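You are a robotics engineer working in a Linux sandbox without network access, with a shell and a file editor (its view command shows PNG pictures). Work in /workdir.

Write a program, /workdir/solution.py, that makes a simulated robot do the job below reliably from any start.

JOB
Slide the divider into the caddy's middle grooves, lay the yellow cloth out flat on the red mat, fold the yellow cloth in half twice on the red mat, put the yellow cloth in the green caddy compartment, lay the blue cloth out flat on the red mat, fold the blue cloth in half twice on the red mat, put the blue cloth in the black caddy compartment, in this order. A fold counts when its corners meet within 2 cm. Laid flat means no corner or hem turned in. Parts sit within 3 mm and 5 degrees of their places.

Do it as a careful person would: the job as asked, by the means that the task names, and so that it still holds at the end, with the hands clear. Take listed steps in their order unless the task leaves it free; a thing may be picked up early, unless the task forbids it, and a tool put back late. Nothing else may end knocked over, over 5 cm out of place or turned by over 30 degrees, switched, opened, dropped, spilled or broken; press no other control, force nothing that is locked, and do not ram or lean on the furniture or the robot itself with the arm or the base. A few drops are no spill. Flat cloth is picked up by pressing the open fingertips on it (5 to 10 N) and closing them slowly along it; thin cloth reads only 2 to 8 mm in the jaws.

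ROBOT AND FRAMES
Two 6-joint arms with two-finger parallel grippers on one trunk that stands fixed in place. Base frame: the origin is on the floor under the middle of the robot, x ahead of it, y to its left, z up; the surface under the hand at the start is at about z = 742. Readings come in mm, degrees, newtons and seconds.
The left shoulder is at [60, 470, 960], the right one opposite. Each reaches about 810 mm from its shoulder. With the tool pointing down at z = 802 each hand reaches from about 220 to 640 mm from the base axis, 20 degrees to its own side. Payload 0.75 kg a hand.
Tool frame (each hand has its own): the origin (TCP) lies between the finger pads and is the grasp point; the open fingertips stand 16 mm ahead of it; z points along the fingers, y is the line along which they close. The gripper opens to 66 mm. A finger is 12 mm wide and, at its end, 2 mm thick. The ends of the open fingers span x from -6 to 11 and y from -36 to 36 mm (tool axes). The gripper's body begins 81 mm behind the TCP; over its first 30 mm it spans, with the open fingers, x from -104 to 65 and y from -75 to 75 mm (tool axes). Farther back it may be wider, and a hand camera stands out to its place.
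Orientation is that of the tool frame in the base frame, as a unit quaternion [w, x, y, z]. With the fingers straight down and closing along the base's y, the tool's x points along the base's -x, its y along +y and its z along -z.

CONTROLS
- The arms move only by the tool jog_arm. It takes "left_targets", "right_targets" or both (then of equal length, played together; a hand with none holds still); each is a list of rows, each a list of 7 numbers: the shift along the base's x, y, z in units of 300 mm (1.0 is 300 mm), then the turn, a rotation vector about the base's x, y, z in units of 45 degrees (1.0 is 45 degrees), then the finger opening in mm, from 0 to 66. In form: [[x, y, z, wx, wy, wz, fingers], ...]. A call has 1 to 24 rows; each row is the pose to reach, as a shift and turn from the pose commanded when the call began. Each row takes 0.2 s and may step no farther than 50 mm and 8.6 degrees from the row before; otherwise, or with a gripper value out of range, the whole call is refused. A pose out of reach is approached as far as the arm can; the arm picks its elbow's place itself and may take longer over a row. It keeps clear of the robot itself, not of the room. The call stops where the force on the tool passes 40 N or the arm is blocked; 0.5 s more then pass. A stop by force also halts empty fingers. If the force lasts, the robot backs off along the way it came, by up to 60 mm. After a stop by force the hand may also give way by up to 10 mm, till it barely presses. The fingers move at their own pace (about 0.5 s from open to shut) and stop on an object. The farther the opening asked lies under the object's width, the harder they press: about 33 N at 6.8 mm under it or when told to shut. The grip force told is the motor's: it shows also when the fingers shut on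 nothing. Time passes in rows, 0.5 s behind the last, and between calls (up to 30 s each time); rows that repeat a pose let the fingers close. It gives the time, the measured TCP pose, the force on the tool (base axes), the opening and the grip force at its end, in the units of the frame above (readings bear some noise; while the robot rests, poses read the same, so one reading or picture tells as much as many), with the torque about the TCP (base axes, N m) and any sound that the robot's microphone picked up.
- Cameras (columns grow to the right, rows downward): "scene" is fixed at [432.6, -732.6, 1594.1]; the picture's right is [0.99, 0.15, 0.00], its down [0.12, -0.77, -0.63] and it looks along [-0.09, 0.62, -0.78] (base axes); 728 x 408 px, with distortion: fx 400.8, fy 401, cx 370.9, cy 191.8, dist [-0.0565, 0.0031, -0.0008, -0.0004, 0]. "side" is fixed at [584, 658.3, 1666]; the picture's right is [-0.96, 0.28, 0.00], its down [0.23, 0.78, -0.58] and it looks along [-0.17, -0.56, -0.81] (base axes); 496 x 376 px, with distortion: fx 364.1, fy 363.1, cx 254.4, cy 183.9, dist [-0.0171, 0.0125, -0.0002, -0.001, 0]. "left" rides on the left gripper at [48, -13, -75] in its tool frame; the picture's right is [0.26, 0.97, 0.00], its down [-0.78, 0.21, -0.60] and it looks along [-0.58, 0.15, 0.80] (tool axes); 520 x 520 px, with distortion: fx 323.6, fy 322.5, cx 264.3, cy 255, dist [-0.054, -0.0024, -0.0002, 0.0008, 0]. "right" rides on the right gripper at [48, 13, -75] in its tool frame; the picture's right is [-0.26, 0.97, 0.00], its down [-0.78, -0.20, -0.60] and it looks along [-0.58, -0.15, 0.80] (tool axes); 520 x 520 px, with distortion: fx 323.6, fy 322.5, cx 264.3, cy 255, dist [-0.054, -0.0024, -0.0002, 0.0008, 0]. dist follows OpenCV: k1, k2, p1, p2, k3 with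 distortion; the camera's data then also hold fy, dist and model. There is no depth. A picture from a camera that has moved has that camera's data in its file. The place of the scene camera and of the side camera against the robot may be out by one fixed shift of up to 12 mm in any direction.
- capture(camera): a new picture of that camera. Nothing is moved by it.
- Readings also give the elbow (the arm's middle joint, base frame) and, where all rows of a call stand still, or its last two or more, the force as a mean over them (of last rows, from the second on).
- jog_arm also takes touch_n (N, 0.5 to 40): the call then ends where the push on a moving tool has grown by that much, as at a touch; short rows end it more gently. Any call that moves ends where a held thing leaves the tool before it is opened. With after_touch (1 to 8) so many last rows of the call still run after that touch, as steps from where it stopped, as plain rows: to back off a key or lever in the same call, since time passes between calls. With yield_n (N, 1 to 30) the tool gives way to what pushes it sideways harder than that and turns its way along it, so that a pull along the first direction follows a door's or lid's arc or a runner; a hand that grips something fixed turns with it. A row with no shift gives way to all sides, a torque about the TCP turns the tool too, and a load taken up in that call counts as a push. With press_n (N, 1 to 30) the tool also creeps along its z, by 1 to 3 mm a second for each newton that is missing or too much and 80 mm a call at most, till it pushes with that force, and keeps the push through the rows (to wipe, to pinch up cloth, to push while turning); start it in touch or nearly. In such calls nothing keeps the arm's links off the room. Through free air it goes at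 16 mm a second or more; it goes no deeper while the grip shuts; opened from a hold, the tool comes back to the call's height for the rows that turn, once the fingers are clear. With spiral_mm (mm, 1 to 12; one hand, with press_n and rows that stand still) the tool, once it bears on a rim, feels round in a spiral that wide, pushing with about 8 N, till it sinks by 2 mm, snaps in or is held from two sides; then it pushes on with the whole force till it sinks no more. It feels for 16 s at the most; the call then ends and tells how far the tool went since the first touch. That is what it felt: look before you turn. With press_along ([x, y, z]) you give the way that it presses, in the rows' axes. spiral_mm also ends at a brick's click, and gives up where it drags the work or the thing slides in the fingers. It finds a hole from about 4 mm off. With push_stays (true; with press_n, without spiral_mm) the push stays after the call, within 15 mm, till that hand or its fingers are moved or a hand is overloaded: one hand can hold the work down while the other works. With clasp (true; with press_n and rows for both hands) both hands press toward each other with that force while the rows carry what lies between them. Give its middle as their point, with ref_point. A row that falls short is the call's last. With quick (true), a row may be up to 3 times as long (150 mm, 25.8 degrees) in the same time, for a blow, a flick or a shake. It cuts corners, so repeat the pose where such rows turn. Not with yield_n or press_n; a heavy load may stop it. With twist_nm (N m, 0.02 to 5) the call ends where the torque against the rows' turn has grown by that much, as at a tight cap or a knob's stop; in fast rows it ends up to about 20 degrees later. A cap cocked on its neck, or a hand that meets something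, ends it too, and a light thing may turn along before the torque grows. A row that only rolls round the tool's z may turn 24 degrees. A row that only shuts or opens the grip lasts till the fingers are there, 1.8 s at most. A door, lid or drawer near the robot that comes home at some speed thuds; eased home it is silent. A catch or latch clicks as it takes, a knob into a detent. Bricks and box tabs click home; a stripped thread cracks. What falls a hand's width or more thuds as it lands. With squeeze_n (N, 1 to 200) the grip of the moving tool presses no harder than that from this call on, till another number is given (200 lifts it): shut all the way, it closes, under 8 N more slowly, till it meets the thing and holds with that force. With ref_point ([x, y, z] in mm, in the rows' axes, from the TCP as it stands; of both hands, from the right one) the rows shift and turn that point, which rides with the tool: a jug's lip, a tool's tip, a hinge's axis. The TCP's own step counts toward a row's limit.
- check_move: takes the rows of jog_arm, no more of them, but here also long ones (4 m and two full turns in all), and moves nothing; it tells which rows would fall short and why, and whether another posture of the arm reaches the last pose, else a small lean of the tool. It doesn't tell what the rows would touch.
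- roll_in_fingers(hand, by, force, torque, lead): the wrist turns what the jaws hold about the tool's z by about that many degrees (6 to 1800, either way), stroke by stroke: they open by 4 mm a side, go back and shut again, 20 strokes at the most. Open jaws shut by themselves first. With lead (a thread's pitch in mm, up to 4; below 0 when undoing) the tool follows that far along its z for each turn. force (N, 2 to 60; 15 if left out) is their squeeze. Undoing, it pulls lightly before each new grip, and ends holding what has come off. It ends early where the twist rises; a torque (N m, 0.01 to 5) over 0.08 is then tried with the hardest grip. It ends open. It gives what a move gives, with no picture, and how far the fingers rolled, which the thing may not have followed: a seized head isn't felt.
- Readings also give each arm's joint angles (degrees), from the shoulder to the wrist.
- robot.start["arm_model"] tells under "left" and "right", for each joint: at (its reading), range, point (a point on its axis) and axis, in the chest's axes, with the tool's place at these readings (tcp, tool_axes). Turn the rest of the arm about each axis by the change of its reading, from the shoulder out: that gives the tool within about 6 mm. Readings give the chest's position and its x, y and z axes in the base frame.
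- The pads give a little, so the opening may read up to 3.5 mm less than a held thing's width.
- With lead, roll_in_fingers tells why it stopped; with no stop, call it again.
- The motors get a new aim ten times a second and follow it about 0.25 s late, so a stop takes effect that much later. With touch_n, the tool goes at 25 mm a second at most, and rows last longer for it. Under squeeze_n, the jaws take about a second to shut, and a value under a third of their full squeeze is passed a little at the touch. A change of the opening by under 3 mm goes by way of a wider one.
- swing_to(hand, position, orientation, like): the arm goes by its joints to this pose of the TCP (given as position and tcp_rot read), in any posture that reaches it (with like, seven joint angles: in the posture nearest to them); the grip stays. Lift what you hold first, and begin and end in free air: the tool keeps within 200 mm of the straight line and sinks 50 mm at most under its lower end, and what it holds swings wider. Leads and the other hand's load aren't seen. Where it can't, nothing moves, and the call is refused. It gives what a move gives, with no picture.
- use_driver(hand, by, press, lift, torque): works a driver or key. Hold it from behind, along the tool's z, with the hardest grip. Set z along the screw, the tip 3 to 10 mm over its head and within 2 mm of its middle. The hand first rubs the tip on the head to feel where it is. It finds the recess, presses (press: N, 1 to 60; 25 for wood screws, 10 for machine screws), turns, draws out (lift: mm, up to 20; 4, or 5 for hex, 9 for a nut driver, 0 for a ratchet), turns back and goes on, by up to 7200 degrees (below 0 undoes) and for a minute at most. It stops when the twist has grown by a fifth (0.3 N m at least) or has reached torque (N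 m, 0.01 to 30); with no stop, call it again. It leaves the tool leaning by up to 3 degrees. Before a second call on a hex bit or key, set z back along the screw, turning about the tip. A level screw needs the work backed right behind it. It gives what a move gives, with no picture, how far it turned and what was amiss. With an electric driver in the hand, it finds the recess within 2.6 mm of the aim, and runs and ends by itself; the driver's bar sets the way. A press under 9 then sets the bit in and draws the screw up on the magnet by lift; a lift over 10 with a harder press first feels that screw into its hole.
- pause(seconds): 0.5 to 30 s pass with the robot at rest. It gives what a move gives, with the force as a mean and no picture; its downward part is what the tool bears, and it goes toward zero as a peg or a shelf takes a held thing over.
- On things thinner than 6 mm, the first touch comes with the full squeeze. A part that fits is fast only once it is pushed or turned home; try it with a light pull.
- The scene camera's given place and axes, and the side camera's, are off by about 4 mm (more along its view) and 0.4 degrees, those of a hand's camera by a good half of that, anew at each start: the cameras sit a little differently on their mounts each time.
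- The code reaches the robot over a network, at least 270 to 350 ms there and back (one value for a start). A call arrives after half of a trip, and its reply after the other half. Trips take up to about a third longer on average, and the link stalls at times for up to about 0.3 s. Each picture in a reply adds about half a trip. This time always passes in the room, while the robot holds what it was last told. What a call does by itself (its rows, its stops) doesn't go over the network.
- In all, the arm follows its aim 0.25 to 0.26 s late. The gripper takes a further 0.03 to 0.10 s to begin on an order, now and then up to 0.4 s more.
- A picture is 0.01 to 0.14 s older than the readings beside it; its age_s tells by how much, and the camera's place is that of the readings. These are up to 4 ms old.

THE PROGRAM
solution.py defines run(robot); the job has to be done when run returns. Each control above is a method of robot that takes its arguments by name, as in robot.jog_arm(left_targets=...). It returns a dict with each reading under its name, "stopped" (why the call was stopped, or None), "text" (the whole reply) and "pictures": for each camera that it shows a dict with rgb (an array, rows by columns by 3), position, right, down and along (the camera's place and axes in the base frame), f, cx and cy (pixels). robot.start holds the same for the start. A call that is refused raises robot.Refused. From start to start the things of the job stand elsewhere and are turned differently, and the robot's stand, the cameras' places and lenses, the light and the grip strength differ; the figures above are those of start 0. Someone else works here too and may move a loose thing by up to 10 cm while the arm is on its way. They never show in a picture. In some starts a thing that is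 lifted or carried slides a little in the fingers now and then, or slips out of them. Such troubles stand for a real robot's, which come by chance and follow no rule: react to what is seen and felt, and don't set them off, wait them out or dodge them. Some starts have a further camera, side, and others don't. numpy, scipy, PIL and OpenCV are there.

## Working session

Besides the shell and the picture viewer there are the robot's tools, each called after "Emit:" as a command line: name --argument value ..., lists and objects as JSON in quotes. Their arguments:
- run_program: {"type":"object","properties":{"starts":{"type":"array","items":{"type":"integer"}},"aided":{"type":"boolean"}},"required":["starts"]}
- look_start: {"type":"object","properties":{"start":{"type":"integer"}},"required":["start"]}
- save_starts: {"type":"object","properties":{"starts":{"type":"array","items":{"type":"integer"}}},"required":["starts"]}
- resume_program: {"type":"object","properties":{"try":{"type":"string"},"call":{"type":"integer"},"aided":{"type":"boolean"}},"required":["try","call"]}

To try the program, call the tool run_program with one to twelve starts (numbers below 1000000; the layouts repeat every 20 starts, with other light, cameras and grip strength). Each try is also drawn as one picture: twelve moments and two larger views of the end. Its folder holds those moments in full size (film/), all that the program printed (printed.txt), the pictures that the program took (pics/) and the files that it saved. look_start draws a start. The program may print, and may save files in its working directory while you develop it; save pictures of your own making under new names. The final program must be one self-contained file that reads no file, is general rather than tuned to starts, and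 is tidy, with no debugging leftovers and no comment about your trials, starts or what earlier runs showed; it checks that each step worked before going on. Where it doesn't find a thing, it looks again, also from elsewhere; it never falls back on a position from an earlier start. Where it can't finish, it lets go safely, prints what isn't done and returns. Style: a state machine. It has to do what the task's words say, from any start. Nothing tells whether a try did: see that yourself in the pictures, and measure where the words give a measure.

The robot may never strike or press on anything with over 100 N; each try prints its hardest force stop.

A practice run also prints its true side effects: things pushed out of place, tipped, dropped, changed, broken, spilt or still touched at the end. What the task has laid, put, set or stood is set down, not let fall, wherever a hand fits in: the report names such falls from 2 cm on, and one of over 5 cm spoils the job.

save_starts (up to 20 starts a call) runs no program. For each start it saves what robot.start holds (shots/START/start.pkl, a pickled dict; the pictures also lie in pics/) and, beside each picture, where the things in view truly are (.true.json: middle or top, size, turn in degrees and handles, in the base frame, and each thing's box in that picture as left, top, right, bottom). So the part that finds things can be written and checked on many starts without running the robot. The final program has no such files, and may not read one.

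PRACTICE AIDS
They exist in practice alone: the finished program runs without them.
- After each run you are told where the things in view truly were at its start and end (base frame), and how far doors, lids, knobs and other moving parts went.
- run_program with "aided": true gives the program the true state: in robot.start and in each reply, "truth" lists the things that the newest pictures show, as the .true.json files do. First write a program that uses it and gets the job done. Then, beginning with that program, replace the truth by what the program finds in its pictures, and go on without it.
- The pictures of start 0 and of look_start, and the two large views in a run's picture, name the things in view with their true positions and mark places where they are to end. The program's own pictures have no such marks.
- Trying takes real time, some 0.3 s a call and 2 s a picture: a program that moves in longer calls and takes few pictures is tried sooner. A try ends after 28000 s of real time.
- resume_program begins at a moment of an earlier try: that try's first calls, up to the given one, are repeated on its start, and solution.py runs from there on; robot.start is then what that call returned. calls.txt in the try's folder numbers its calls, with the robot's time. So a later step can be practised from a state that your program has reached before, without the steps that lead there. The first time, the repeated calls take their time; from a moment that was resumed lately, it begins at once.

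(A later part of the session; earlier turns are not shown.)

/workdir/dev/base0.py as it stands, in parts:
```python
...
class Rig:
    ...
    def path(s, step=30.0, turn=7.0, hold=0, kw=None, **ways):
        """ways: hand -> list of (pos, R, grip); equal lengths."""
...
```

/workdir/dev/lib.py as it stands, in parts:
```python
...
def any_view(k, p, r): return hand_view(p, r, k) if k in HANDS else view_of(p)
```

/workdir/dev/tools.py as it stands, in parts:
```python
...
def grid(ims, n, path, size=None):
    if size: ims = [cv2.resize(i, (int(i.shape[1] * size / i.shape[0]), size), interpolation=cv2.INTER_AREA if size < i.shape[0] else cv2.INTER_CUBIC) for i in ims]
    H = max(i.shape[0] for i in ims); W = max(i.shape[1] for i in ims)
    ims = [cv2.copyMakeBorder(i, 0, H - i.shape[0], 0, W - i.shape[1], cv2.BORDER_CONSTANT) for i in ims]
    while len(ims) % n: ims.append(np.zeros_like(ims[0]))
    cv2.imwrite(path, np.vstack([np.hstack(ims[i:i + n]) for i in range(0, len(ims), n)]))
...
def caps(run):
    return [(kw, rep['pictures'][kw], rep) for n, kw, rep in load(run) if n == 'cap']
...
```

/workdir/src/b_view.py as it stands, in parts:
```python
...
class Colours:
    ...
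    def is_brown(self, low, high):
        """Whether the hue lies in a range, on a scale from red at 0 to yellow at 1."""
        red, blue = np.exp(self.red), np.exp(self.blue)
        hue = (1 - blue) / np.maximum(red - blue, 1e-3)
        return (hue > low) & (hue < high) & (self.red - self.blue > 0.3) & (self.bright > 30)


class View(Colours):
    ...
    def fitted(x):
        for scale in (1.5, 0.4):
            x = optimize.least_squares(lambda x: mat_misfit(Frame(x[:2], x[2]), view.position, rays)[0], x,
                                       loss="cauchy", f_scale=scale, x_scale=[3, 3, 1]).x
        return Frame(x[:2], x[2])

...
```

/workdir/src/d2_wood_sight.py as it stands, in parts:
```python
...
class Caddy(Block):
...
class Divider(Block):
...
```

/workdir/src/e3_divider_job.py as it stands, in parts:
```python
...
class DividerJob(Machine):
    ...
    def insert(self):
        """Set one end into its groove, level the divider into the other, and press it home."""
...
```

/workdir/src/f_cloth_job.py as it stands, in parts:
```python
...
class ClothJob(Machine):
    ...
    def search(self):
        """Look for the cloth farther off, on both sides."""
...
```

```bash
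cd /workdir; cat src/d2_wood_sight.py; for s in 212 205 214; do grep -E "d:find" runs/029_start$s/trace.txt | cut -c1-120; done; for s in 215 220 219; do echo; grep -E "d:(insert1|grasp1 shut|carry1)" runs/029_start$s/trace.txt | cut -c1-200; done
```

```text
# ---------------------------------------------------------------- the caddy and the divider as seen

class Block(Frame):
    """A wooden thing with an oblong top, placed by fitting its edges to pictures.

    Its x runs along its length. Rise and slope tell how far its top is off its usual height.
    """

    HALF = TOP = HUES = None
    LOW = np.array([130.0, -700.0])
    CELL, CELLS = 3.0, (210, 300)

    def __init__(self, numbers):
        super().__init__(numbers[:2], numbers[2])
        self.numbers = np.array(numbers, float)
        self.rise, self.slope = numbers[3:]

    def points(self, local):
        return super().points(local) + UP * (self.rise + local[:, :1] * math.tan(math.radians(self.slope)))

    def edges(self, camera):
        """Pieces of the outline as a camera at that place sees it: two ends and the way outward."""
        for axis in (0, 1):
            for sign in (1, -1):
                if sign * camera[axis] < self.HALF[axis] + 4:
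                    outward, along = sign * np.eye(2)[axis], np.eye(2)[1 - axis] * (self.HALF - 1.5)
                    yield at(outward * self.HALF - along, self.TOP), at(outward * self.HALF + along, self.TOP), outward

    @classmethod
    def search(cls, views):
        """The place where the shape of the top best matches the colour seen at its height."""
        cells = np.stack(np.meshgrid(*map(np.arange, cls.CELLS), indexing="ij"), axis=-1)
        points = np.concatenate([cls.LOW + cls.CELL * cells, np.full((*cls.CELLS, 1), cls.TOP)], axis=-1)
        seen = [view.colours_at(points) for view in views]
        share = sum(one.is_brown(*cls.HUES) for one in seen) / np.maximum(sum(one.bright > 0 for one in seen), 1)
        reach = np.arange(-85, 86) * cls.CELL
        offsets = np.stack(np.meshgrid(reach, reach, indexing="ij"), axis=-1)
        matches = []
        for yaw in np.arange(-90, 90, 3.0):
            depth = (cls.HALF - np.abs(Frame((0, 0), yaw).local(offsets))).min(axis=-1)
            rim, around = (depth > -0.5) & (depth < 7), (depth < -2) & (depth > -12)
            match = cv2.filter2D(share ** 2, -1, rim / rim.sum() - 0.5 * around / around.sum())
            matches.append((match.max(), *(cls.LOW + cls.CELL * cells.reshape(-1, 2)[match.argmax()]), yaw))
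        return cls([*max(matches)[1:], 0, 0])

    def marks(self, view, member, reach):
        """Points of the outline, where the picture shows them, and the way outward in the picture."""
        pieces = [(np.linspace(start, end, max(3, int(length(end - start) / 5))), unit(end - start), outward)
                  for start, end, outward in self.edges(self.local(view.position))]
        local = np.vstack([spots for spots, _, _ in pieces])
        pixels = view.project(self.points(local))
        along, aside = (view.project(self.points(np.vstack(moved))) - pixels for moved in zip(*(
            (spots + way, spots + at(outward, 0)) for spots, way, outward in pieces)))
        outward = along[:, ::-1] * [1, -1] / (np.linalg.norm(along, axis=1, keepdims=True) + 1e-9)
        outward *= np.sign((outward * aside).sum(axis=1, keepdims=True))
        steps = np.arange(-reach - 4, reach + 5)
        line = pixels[:, None] + steps[None, :, None] * outward[:, None]
        fall = ndimage.correlate1d(view.sample(member, line), [1, 1, 1, 0, -1, -1, -1], axis=1) / 3
        fall *= ndimage.minimum_filter1d(view.sample(view.clear, line), 9, axis=1)
        best = np.argmax((fall - 0.3 * np.abs(steps) / reach)[:, 4:-4], axis=1) + 4
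        rows = np.arange(len(line))
        found, shown = fall[rows, best] > 0.6, view.sample(view.clear, pixels) > 0
        edge = line[rows, best]
        edge += view.edge_offsets(edge, outward)[:, None] * outward
        return local[found], edge[found], outward[found], int(shown.sum())

    def fitted(self, views, level=True, share=0.5):
        """The thing as the pictures show it near here, or None."""
        members = [view.is_brown(*self.HUES).astype(np.float32) for view in views]
        block, prior = self, 1 / np.array([50, 50, 20, *((0.05, 0.01) if level else (20, 10))])
        for reach in (18, 10, 5, 3, 3):
            marks = [block.marks(view, member, reach) for view, member in zip(views, members)]

            def misses(numbers):
                return np.concatenate([((view.project(type(self)(numbers).points(local)) - edge) * outward).sum(axis=1)
                                       for view, (local, edge, outward, _) in zip(views, marks)])

            if len(misses(block.numbers)) < 20:
                return None
            block = type(self)(optimize.least_squares(
                lambda x: np.r_[misses(x), (x - self.numbers) * prior], block.numbers,
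                loss="cauchy", f_scale=reach / 4).x)
        good = np.abs(misses(block.numbers)) < 1.2
        return block if good.sum() > share * sum(mark[3] for mark in marks) else None

    @classmethod
    def find(cls, views, near=None):
        return near and near.fitted(views) or cls.search(views).fitted(views)


class Caddy(Block):
    HALF, TOP, HUES = np.array([212.0, 107.0]), 782.0, (0.43, 0.66)
    FLOOR, WALL, STRIP, COMPARTMENT = 747.0, 6.0, 12.0, 108.0

    def edges(self, camera):
        yield from super().edges(camera)
        inner = self.HALF[1] - self.WALL
        for side in (1, -1):
            yield at((side * self.STRIP, -80), self.FLOOR), at((side * self.STRIP, 80), self.FLOOR), (side, 0)
            if side * camera[1] > inner:
                for end in (1, -1):
                    yield at((end * 30, side * inner), self.TOP), at((end * 190, side * inner), self.TOP), (0, -side)

    def greenness(self, views, side):
        spots = np.stack(np.meshgrid(side * np.arange(20, 200, 3), np.arange(-92, 92, 3), self.FLOOR), axis=-1)
        points = self.points(spots.reshape(-1, 3)).reshape(*spots.shape[:2], 3)
        return sum(view.colours_at(points).is_green().sum() for view in views)


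class Divider(Block):
    HALF, TOP, HUES = np.array([99.5, 3.0]), 795.0, (0.2, 0.44)
    HEIGHT, TOP_WIDTH = 50.0, 4.85

    @classmethod
    def in_fingers(cls, view, pose):
        """How high a held divider's top stands above the TCP, by its width in the hand's picture, or None."""
        spots = np.stack(np.broadcast_arrays(np.arange(18.0, 46, 0.5)[:, None], np.arange(-14, 13, 0.2), -10), axis=-1)
        line = view.project(pose.position + spots.reshape(-1, 3) @ pose.matrix.T).reshape(*spots.shape[:2], 2)
        brown = view.sample(view.is_brown(*cls.HUES).astype(np.float32), line)
        step = np.repeat([-1, 0, 1], [6, 1, 6]) / 6
        first = ndimage.correlate1d(brown, step, axis=1).argmax(axis=1)
        beyond = np.arange(line.shape[1]) - first[:, None]
        darkening = -ndimage.correlate1d(view.sample(view.bright, line), step, axis=1)
        second = np.argmax(darkening * (beyond > 14) * (beyond < 46), axis=1)
        across = unit(line[0, -1] - line[0, 0]) * np.ones((len(line), 1))
        sides = []
        for place in (first, second):
            edge = line[np.arange(len(line)), place]
            ray = view.local_rays(edge + view.edge_offsets(edge, across)[:, None] * across) @ view.axes @ pose.matrix
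            sides.append(ray[:, 1] / ray[:, 2])
        heights = (pose.position - view.position) @ pose.matrix[:, 2] - cls.TOP_WIDTH / np.maximum(sides[1] - sides[0], 0.01)
        height = float(np.median(heights))
        return height if np.mean(np.abs(heights - height) < 4) > 0.55 and -16 < height < 26 else None
#3 d:find_mat1 _logged_cal.calibrate t=3.3 n5   | l tip[259.3 177.5 905.5] aim[256.8 178.7 900. ] yaw-34 lean[-0. -1.] F
#6 d:find_mat1 _logged_cal.calibrate t=7.2 n8   | l tip[363.6 209.5 876.2] aim[367.4 208.7 879.9] yaw-71 lean[ 18. -16.]
#9 d:find_mat1 _logged_cal.calibrate t=11.7 n11   | l tip[572.8 216.  893.8] aim[576.9 218.3 899.8] yaw-135 lean[ 0. -1.
#12 d:find_mat1 _logged_cal.calibrate t=14.9 n5   | l tip[465.4 228.7 957.2] aim[457.  228.6 959.8] yaw-105 lean[-0.  1.
#15 d:find_mat1 _logged_cal.calibrate t=18.6 n7   | l tip[ 298.   209.6 1070. ] aim[ 297.   208.9 1063.8] yaw-62 lean[1.
== d:find_mat1 -> set_divider t=19 real=32  
#20 d:find1  t=22.2 n1   | r tip[ 296.5 -192.4 1069.4] aim[ 297.1 -191.8 1068.9] yaw62 lean[ 1. -2.] F[2. 2. 1.] o66.1 g
#21 d:find1 see_caddy t=25.1 n10   | r tip[ 328.9 -296.7 1068.3] aim[ 334.1 -296.5 1065.4] yaw0 lean[-18.  -1.] F[-6. -3
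#23 d:find1 see_caddy t=29.7 n15   | r tip[ 409.1 -411.1 1042.2] aim[ 405.9 -412.7 1045. ] yaw90 lean[ -2. -14.] F[7. 2.
== d:find1 -> find t=30 real=45  
#26 d:find2  t=32.9 n1   | r tip[ 408.2 -411.4 1041.8] aim[ 408.4 -411.1 1041.8] yaw90 lean[ -2. -14.] F[4. 2. 0.] o66.1
#27 d:find2 see_caddy t=36.8 n15   | r tip[ 307.5 -255.8 1066.9] aim[ 309.  -253.1 1065.3] yaw0 lean[-18.  -2.] F[-5. -4
#29 d:find2 see_caddy t=41.4 n15   | r tip[ 381.9 -364.8 1045.1] aim[ 380.9 -369.3 1044.9] yaw90 lean[ -2. -15.] F[6. 4.
== d:find2 -> find t=41 real=61  
#32 d:find3  t=44.6 n1   | r tip[ 382.  -365.8 1043.7] aim[ 382.  -364.8 1044.7] yaw90 lean[ -2. -15.] F[6. 4. 3.] o66.1
#33 d:find3 see_caddy t=48.6 n15   | r tip[ 310.  -342.3 1067.4] aim[ 309.  -339.7 1065.3] yaw0 lean[-18.  -2.] F[5. 1. 
#35 d:find3 see_caddy t=53.2 n15   | r tip[ 379.8 -453.4 1043.5] aim[ 380.9 -455.9 1044.9] yaw89 lean[ -2. -14.] F[5. 2.
== d:find3 -> find t=53 real=76  
#38 d:find4  t=56.5 n1   | r tip[ 379.3 -453.8 1043.1] aim[ 379.7 -453.4 1043.3] yaw89 lean[ -2. -14.] F[5. 2. 3.] o66.1
#39 d:find4 see_caddy t=60.2 n14   | r tip[ 382.7 -303.5 1065.4] aim[ 384.  -296.4 1065.3] yaw0 lean[-19.  -2.] F[-7. -3
#41 d:find4 see_caddy t=64.7 n15   | r tip[ 456.5 -407.1 1042. ] aim[ 455.9 -412.6 1044.9] yaw90 lean[ -2. -14.] F[7. 2.
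#44 d:find4 survey t=68.7 n6   | r tip[ 298.6 -268.9  965.6] aim[ 297.4 -262.1  957. ] yaw99 lean[0. 1.] F[4. 3. 1.] o66
#46 d:find4 survey t=71.0 n4   | r tip[ 306.1 -321.9  936.5] aim[ 307.6 -325.9  936.7] yaw98 lean[-3. 25.] F[2. 1. 2.] o
== d:find4 -> grasp t=71 real=96  
#3 d:find_mat1 _logged_cal.calibrate t=3.5 n5   | l tip[235.7 169.2 901.5] aim[235.2 168.3 900. ] yaw-34 lean[-1. -0.] F
#6 d:find_mat1 _logged_cal.calibrate t=6.9 n7   | l tip[342.6 196.6 883.1] aim[345.4 198.2 880. ] yaw-71 lean[ 16. -17.]
#9 d:find_mat1 _logged_cal.calibrate t=11.0 n11   | l tip[551.8 207.6 893.4] aim[555.2 208.6 899.9] yaw-135 lean[ 2. -2.
#12 d:find_mat1 _logged_cal.calibrate t=13.9 n5   | l tip[443.4 221.1 955.4] aim[435.2 218.6 959.9] yaw-106 lean[-0.  1.
#15 d:find_mat1 _logged_cal.calibrate t=17.2 n7   | l tip[ 275.2  195.7 1069. ] aim[ 275.3  198.5 1063.9] yaw-62 lean[0.
== d:find_mat1 -> set_divider t=17 real=35  
#20 d:find1  t=20.3 n1   | r tip[ 275.8 -201.3 1068.8] aim[ 276.4 -200.9 1068.1] yaw62 lean[ 0. -2.] F[ 3.  2. -0.] o65.
#21 d:find1 see_caddy t=23.1 n10   | r tip[ 311.1 -306.3 1069.6] aim[ 313.9 -306.7 1065.2] yaw0 lean[-17.  -1.] F[-6. -4
#23 d:find1 see_caddy t=27.3 n14   | r tip[ 388.8 -420.2 1044.6] aim[ 385.8 -422.8 1044.9] yaw89 lean[ -2. -14.] F[6. 4.
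== d:find1 -> find t=27 real=46  
#26 d:find2  t=30.1 n1   | r tip[ 388.5 -420.6 1044.7] aim[ 388.6 -420.4 1044.8] yaw89 lean[ -2. -14.] F[5. 2. 3.] o65.8
#27 d:find2 see_caddy t=33.8 n14   | r tip[ 286.9 -271.1 1064.2] aim[ 289.  -263.4 1065.2] yaw0 lean[-18.  -2.] F[-6. -5
#29 d:find2 see_caddy t=38.1 n15   | r tip[ 361.6 -371.3 1044.6] aim[ 360.8 -379.5 1044.9] yaw90 lean[ -2. -15.] F[6. 4.
#32 d:find2 survey t=41.7 n4   | r tip[ 295.7 -283.5  958.9] aim[ 295.8 -274.4  956.9] yaw93 lean[0. 1.] F[ 5.  3. -0.] 
#34 d:find2 survey t=43.9 n4   | r tip[ 298.1 -334.1  937.8] aim[ 299.1 -338.9  936.7] yaw93 lean[-1. 25.] F[5. 1. 1.] o
== d:find2 -> grasp t=44 real=65  
#3 d:find_mat1 _logged_cal.calibrate t=3.5 n6   | l tip[244.  171.5 902.3] aim[240.9 170.7 900. ] yaw-35 lean[ 0. -0.] F
#6 d:find_mat1 _logged_cal.calibrate t=6.7 n7   | l tip[346.9 199.8 884.2] aim[350.8 200.5 879.8] yaw-70 lean[ 17. -17.]
#9 d:find_mat1 _logged_cal.calibrate t=10.7 n11   | l tip[557.1 209.9 890.7] aim[560.8 211.  899.7] yaw-135 lean[ 3. -2.
#12 d:find_mat1 _logged_cal.calibrate t=13.5 n5   | l tip[448.7 220.  954.7] aim[440.8 220.9 959.7] yaw-106 lean[-0.  1.
#15 d:find_mat1 _logged_cal.calibrate t=16.9 n7   | l tip[ 280.2  201.2 1067.9] aim[ 281.   200.8 1063.7] yaw-62 lean[1.
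== d:find_mat1 -> set_divider t=17 real=31  
#20 d:find1  t=20.0 n1   | r tip[ 281.8 -200.2 1067.3] aim[ 282.9 -199.3 1067.1] yaw62 lean[ 1. -2.] F[ 2. -0. -1.] o66.
#21 d:find1 see_caddy t=22.8 n10   | r tip[ 315.  -303.8 1070.5] aim[ 319.6 -304.1 1065.4] yaw1 lean[-17.  -1.] F[-5. -2
#23 d:find1 see_caddy t=26.9 n14   | r tip[ 394.6 -416.9 1043.7] aim[ 391.5 -420.2 1045. ] yaw89 lean[ -2. -15.] F[5. 2.
== d:find1 -> find t=27 real=45  
#26 d:find2  t=29.7 n1   | r tip[ 394.  -417.5 1043.8] aim[ 394.1 -416.9 1043.8] yaw89 lean[ -2. -15.] F[4. 3. 2.] o66.4
#27 d:find2 see_caddy t=33.3 n14   | r tip[ 294.9 -268.3 1066.2] aim[ 294.6 -260.8 1065.4] yaw-0 lean[-18.  -2.] F[-5. -
#29 d:find2 see_caddy t=37.6 n15   | r tip[ 365.5 -368.8 1044.5] aim[ 366.5 -376.9 1045. ] yaw90 lean[ -2. -15.] F[5. 4.
#32 d:find2 survey t=41.0 n4   | r tip[ 406.5 -266.9  957.4] aim[ 408.2 -256.2  957.1] yaw87 lean[0. 1.] F[-3. -2.  0.] 
#34 d:find2 survey t=43.1 n4   | r tip[ 404.7 -315.3  934.3] aim[ 404.8 -320.7  936.8] yaw87 lean[ 1. 25.] F[7. 2. 0.] o
== d:find2 -> grasp t=43 real=64  

#36 d:grasp1 shut t=44.7 n3   | r tip[ 358.6 -248.1  759. ] aim[ 358.1 -248.4  759.2] yaw0 lean[-0. -0.] F[-0. -1.  3.] o5.3 g30
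#37 d:carry1 lift t=46.5 n5   | r tip[ 362.  -245.9  819.1] aim[ 364.2 -243.9  828.8] yaw0 lean[-2. -1.] F[-0. -1. -3.] o5.3 g31
#38 d:carry1  t=50.0 n13   | r tip[ 395.8 -492.3  839.4] aim[ 397.9 -498.2  830.9] yaw90 lean[-3.  2.] F[-4.  0. -0.] o5.3 g31
#40 d:carry1  t=52.2 n4   | r tip[ 403.3 -412.3  840.9] aim[ 397.6 -411.6  836.5] yaw91 lean[1. 6.] F[1. 1. 3.] o5.3 g31
== d:carry1 -> insert t=52 real=73  
#42 d:insert1  t=53.9 n2   | r tip[ 398.3 -413.4  827.9] aim[ 397.6 -414.6  826.5] yaw90 lean[0. 7.] F[1. 1. 2.] o5.3 g31
#43 d:insert1  t=54.9 n1   | r tip[ 397.8 -415.7  818.4] aim[ 397.6 -416.1  818.6] yaw90 lean[-0.  7.] F[0. 1. 2.] o5.3 g31
#44 d:insert1 settle t=56.1 n1   | r tip[ 397.5 -416.5  811.9] aim[ 397.6 -416.1  812.6] yaw90 lean[-0.  7.] F[ 1. -0.  2.] o5.3 g31
#45 d:insert1  t=57.5 n3   | r tip[ 397.4 -416.3  798.1] aim[ 397.6 -416.6  797.6] yaw90 lean[0. 7.] F[ 1. -0.  2.] o5.3 g31
#46 d:insert1  t=58.8 n2   | r tip[ 395.7 -421.4  792.3] aim[ 397.7 -421.1  793.4] yaw90 lean[-0.  4.] F[-1.  1.  2.] o5.3 g31
#47 d:insert1 settle t=59.8 n1   | r tip[ 395.3 -421.4  790.2] aim[ 397.7 -422.1  792.4] yaw91 lean[-0.  4.] F[-6.  1.  2.] o5.3 g31
#48 d:insert1 settle t=60.8 n1   | r tip[ 396.2 -422.3  790. ] aim[ 397.7 -422.1  792.4] yaw91 lean[-0.  4.] F[-4.  1.  1.] o5.3 g31
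#49 d:insert1 settle t=61.8 n1   | r tip[ 396.7 -422.4  790.2] aim[ 397.7 -422.1  792.4] yaw90 lean[-0.  4.] F[-0.  1. -2.] o5.3 g31
#50 d:insert1  t=64.1 n7   | r tip[ 399.5 -422.8  774. ] aim[ 397.7 -419.2  766.8] yaw90 lean[ 1. -0.] F[-5. -1.  9.] o5.3 g31
#51 d:insert1 press_down t=67.0 n10   | r tip[ 399.9 -422.7  772.5] aim[ 399.5 -422.8  774. ] yaw90 lean[ 1. -0.] F[-5. -1.  7.] o5.3 g31
== d:insert1 -> reseat t=67 real=92  

#36 d:grasp1 shut t=46.2 n3   | r tip[ 338.2 -191.4  760.6] aim[ 336.9 -191.4  760.8] yaw7 lean[-0. -0.] F[-1.  0.  4.] o4.6 g31
#37 d:carry1 lift t=48.1 n5   | r tip[ 338.4 -191.   817.8] aim[ 342.9 -186.5  830.4] yaw7 lean[-2. -2.] F[-0. -1. -4.] o4.6 g32
#38 d:carry1  t=51.4 n12   | r tip[ 457.2 -421.   842.8] aim[ 459.3 -430.5  832.4] yaw90 lean[-3.  2.] F[-6. -1. -0.] o4.6 g32
#40 d:carry1  t=53.6 n4   | r tip[ 465.4 -345.1  840. ] aim[ 458.8 -344.2  838.1] yaw91 lean[1. 7.] F[2. 0. 1.] o4.6 g32
== d:carry1 -> insert t=54 real=72  
#42 d:insert1  t=55.4 n2   | r tip[ 457.6 -346.1  828.4] aim[ 458.9 -347.1  828.1] yaw90 lean[-0.  7.] F[1. 1. 2.] o4.6 g32
#43 d:insert1  t=56.4 n1   | r tip[ 459.9 -349.4  819.5] aim[ 458.9 -348.6  820.1] yaw90 lean[-0.  7.] F[1. 1. 4.] o4.6 g32
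#44 d:insert1 settle t=57.5 n1   | r tip[ 459.  -350.2  814.7] aim[ 458.9 -348.6  814.1] yaw90 lean[-0.  7.] F[2. 0. 2.] o4.6 g32
#45 d:insert1  t=58.9 n3   | r tip[ 459.4 -350.3  799. ] aim[ 458.9 -349.1  799.1] yaw90 lean[-0.  7.] F[ 2. -0.  2.] o4.6 g32
#46 d:insert1  t=60.2 n2   | r tip[ 458.1 -351.3  795.5] aim[ 458.9 -353.5  795. ] yaw91 lean[0. 5.] F[1. 1. 2.] o4.6 g32
#47 d:insert1 settle t=61.3 n1   | r tip[ 456.6 -352.9  793.5] aim[ 458.9 -354.5  794. ] yaw91 lean[-0.  4.] F[-4.  1.  2.] o4.6 g31
#48 d:insert1 settle t=62.4 n1   | r tip[ 456.1 -353.3  792.6] aim[ 458.9 -354.5  794. ] yaw91 lean[-1.  4.] F[-3.  1.  2.] o4.6 g32
#49 d:insert1 settle t=63.4 n1   | r tip[ 457.6 -353.4  793. ] aim[ 458.9 -354.5  794. ] yaw90 lean[-0.  5.] F[-4.  1.  2.] o4.6 g32
#50 d:insert1 settle t=64.5 n1   | r tip[ 457.8 -354.   793.2] aim[ 458.9 -354.5  794. ] yaw90 lean[-0.  4.] F[-6.  1.  0.] o4.6 g32
#51 d:insert1  t=66.8 n7   | r tip[ 460.4 -357.9  771.8] aim[ 458.9 -351.6  768.4] yaw90 lean[ 0. -0.] F[-6. -2.  8.] o4.6 g32
#52 d:insert1 press_down t=69.6 n10   | r tip[ 461.3 -357.9  769.1] aim[ 460.4 -357.9  771.8] yaw90 lean[ 0. -0.] F[-4. -1.  9.] o4.6 g32
== d:insert1 -> reseat t=70 real=92  

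#36 d:grasp1 shut t=46.5 n3   | r tip[ 353.3 -207.   761.2] aim[ 352.6 -207.   762.2] yaw0 lean[0. 0.] F[1. 1. 5.] o5.0 g22
#37 d:carry1 lift t=48.4 n5   | r tip[ 353.1 -207.9  818.9] aim[ 358.  -203.   830.6] yaw0 lean[-1. -1.] F[-1. -0. -4.] o5.0 g22
#38 d:carry1  t=51.9 n13   | r tip[ 461.2 -429.7  841.5] aim[ 461.8 -437.4  832.5] yaw89 lean[-2.  2.] F[-7. -0.  1.] o5.0 g22
#40 d:carry1  t=54.1 n4   | r tip[ 463.7 -349.9  843.6] aim[ 461.8 -351.   838.5] yaw90 lean[0. 7.] F[0. 2. 2.] o5.0 g22
== d:carry1 -> insert t=54 real=74  
#42 d:insert1  t=55.9 n2   | r tip[ 463.7 -353.6  827.1] aim[ 461.8 -354.   828.5] yaw90 lean[0. 8.] F[2. 1. 2.] o5.0 g23
#43 d:insert1  t=57.0 n1   | r tip[ 463.  -355.3  820.7] aim[ 461.8 -355.5  820.5] yaw90 lean[-0.  8.] F[1. 1. 2.] o5.0 g22
#44 d:insert1 settle t=58.1 n1   | r tip[ 461.7 -356.8  815.1] aim[ 461.8 -355.5  814.5] yaw90 lean[0. 7.] F[2. 1. 2.] o5.0 g22
#45 d:insert1  t=59.6 n3   | r tip[ 462.5 -357.8  799.4] aim[ 461.9 -356.   799.5] yaw90 lean[0. 7.] F[1. 1. 2.] o5.0 g22
#46 d:insert1  t=60.8 n2   | r tip[ 459.7 -359.9  793.5] aim[ 461.9 -360.5  795.3] yaw90 lean[-0.  5.] F[-4. -1.  1.] o5.0 g22
#47 d:insert1 settle t=61.9 n1   | r tip[ 459.8 -360.3  793.1] aim[ 461.9 -361.5  794.3] yaw90 lean[-0.  5.] F[-5. -0.  2.] o5.0 g22
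#48 d:insert1 settle t=63.1 n1   | r tip[ 460.6 -361.3  793. ] aim[ 461.9 -361.5  794.3] yaw90 lean[-0.  5.] F[-5. -0.  2.] o5.0 g22
#49 d:insert1 settle t=64.1 n1   | r tip[ 461.3 -361.1  793.8] aim[ 461.9 -361.5  794.3] yaw90 lean[-0.  5.] F[-7. -0.  1.] o5.0 g22
#50 d:insert1  t=66.5 n7   | r tip[ 462.7 -362.7  771.2] aim[ 461.9 -358.5  768.7] yaw89 lean[0. 1.] F[-6. -1.  3.] o5.0 g23
#51 d:insert1 press_down t=69.4 n10   | r tip[ 464.6 -362.3  762.4] aim[ 462.7 -362.7  771.2] yaw90 lean[1. 0.] F[-5. -2. 10.] o5.0 g22
#53 d:insert1 open_and_rise t=71.2 n2   | r tip[ 466.6 -362.2  760. ] aim[ 464.  -362.7  761.9] yaw89 lean[1. 0.] F[ 0. -0.  2.] o36.2 g0
#54 d:insert1 open_and_rise.lift t=73.2 n6   | r tip[ 466.  -361.7  825. ] aim[ 472.7 -360.8  837.3] yaw89 lean[-1. -0.] F[-0.  0. -4.] o36.2 g0
== d:insert1 -> check t=73 real=100  
```

```bash
cd /workdir/dev; cat lib.py | head -40; cat > t19.py <<'E'
import sys; sys.path.insert(0,'/workdir/dev')
from lib import *
ims=[]
for k in eval(sys.argv[2]):
    run='/workdir/runs/%s_start%d'%(sys.argv[1],k); C=caps(run)
    es=[e for e in C if e[2]['tag'].startswith('d:find1 ') and 'survey' not in e[2]['tag']]
    vs=[any_view(*e) for e in es]
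    s=Caddy.search(vs[:2]); d=Divider.search(vs)
    print(k, s.numbers, [sh for sh in (0.3,0.4,0.5,0.6,0.7,0.8) if s.fitted(vs[:2],share=sh)][-1:], d.numbers)
    for v in vs[:2]:
        im=v.rgb[:,:,::-1].astype(np.uint8).copy(); m=v.is_brown(*Caddy.HUES); im[m]=(0,255,0); im[v.is_brown(*Divider.HUES)]=(255,0,255); ims.append(im)
grid(ims[:8],4,'/workdir/pics/o.png',400)
E
rm -f ../pics/o.png; python3 t19.py 029 "[212,205,214,219,210,211,213,215,216,220,221,182]"
```

```text
import glob
for _f in sorted(glob.glob('/workdir/src/*.py')):
    exec(compile(open(_f).read(), _f, 'exec'))
from tools import *
def qmat(q): return Rotation.from_quat([q[1], q[2], q[3], q[0]]).as_matrix()
def truth_of(i):
    d = {}
    for f in glob.glob(f'/workdir/shots/{i % 20}/pics/*.true.json'):
        for t in json.load(open(f))['things']: d[t['name']] = t
    return d
np.set_printoptions(suppress=True, precision=2, linewidth=170)
def view_of(p): return View(p, p.get('cast'))
def fix_casts(run):
    first = {}; out = caps(run)
    for k, p, r in out: p['cast'] = first.setdefault(k, p.get('cast'))
    return out
def draw_chart(ch, views, scale=0.6, marks=()):
    local = np.stack(np.meshgrid(*map(np.arange, ch.LOW, ch.HIGH), indexing="ij"), axis=-1)
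    pts = np.concatenate([ch.mat.world(local), np.full((*local.shape[:2], 1), 743.5)], axis=-1)
    acc = np.zeros((*pts.shape[:2], 3)); W = np.zeros(pts.shape[:2]) + 1e-12
    for v in views:
        px = v.project(pts.reshape(-1, 3)).astype(np.float32).reshape(*pts.shape[:2], 2)
        im = cv2.remap(v.rgb, px, None, cv2.INTER_CUBIC); c = v.colours_at(pts)
        good = (c.is_mat() | c.is_table() | c.is_blue() | (c.blue < -0.5) & (c.bright > 35) | (c.bright > 90))
        w = (v.sharpness_at(pts) * (0.02 * (c.bright > 0) + cv2.GaussianBlur(morph(good, cv2.MORPH_CLOSE, 4).astype(np.float32), (0, 0), 2))) ** 4
        acc += w[..., None] * im; W += w
    im = np.clip(acc / W[..., None] * 1.15, 0, 255).astype(np.uint8)[::-1, ::-1, ::-1].copy()
    def P(xy):
        c = ch.HIGH - 1 - ch.mat.local(xy); return (int(c[1]), int(c[0]))
    if ch.area > 500:
        o, free = ch.outline()
        for p, f in zip(o[::4], free[::4]): cv2.circle(im, P(p), 1, (0, 255, 0) if f else (255, 0, 255), -1)
        for c in ch.corners():
            cv2.circle(im, P(c.tip), 6, (255, 255, 255), 1); cv2.putText(im, '%.0f/%.1f' % (c.angle, c.doubt), P(c.tip - 12 * c.inward), 0, 0.55, (255, 255, 255), 2)
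    for m in marks: cv2.drawMarker(im, P(m), (255, 255, 0), 0, 14, 2)
    return cv2.resize(im, None, fx=scale, fy=scale, interpolation=cv2.INTER_AREA)
def mat_of(run):
    return Frame(**{k: v for k, v in pickle.load(open(sorted(glob.glob(run + '/cp_*.pkl'))[0], 'rb'))['mat'].items() if k != 'axes'})
def hand_view(p, r, hand):
    v = view_of(p); rd = r['reading']; raw = View(dict(p, **p['raw']))
212 [ 412. -397.    0.    0.    0.] [0.8] [181.   8. -90.   0.   0.]
205 [ 391. -406.    0.    0.    0.] [0.8] [ 304. -259.    3.    0.    0.]
214 [ 397. -403.    0.    0.    0.] [0.8] [163. 125. -87.   0.   0.]
219 [ 463. -355.    0.    0.    0.] [0.8] [ 355. -208.    0.    0.    0.]
210 [ 418. -403.    0.    0.    0.] [0.8] [ 367. -256.   -9.    0.    0.]
211 [ 451. -352.    0.    0.    0.] [0.8] [ 328. -187.    0.    0.    0.]
213 [ 469. -403.    0.    0.    0.] [0.8] [ 349. -244.    6.    0.    0.]
215 [ 397. -415.    0.    0.    0.] [0.8] [ 361. -247.    0.    0.    0.]
216 [ 409. -409.    0.    0.    0.] [0.8] [ 328. -259.    9.    0.    0.]
220 [ 460. -346.    0.    0.    0.] [0.8] [ 340. -193.    9.    0.    0.]
221 [ 394. -403.    0.    0.    0.] [0.8] [ 319. -244.    3.    0.    0.]
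182 [ 412. -397.    0.    0.    0.] [0.8] [ 328. -238.    6.    0.    0.]
```

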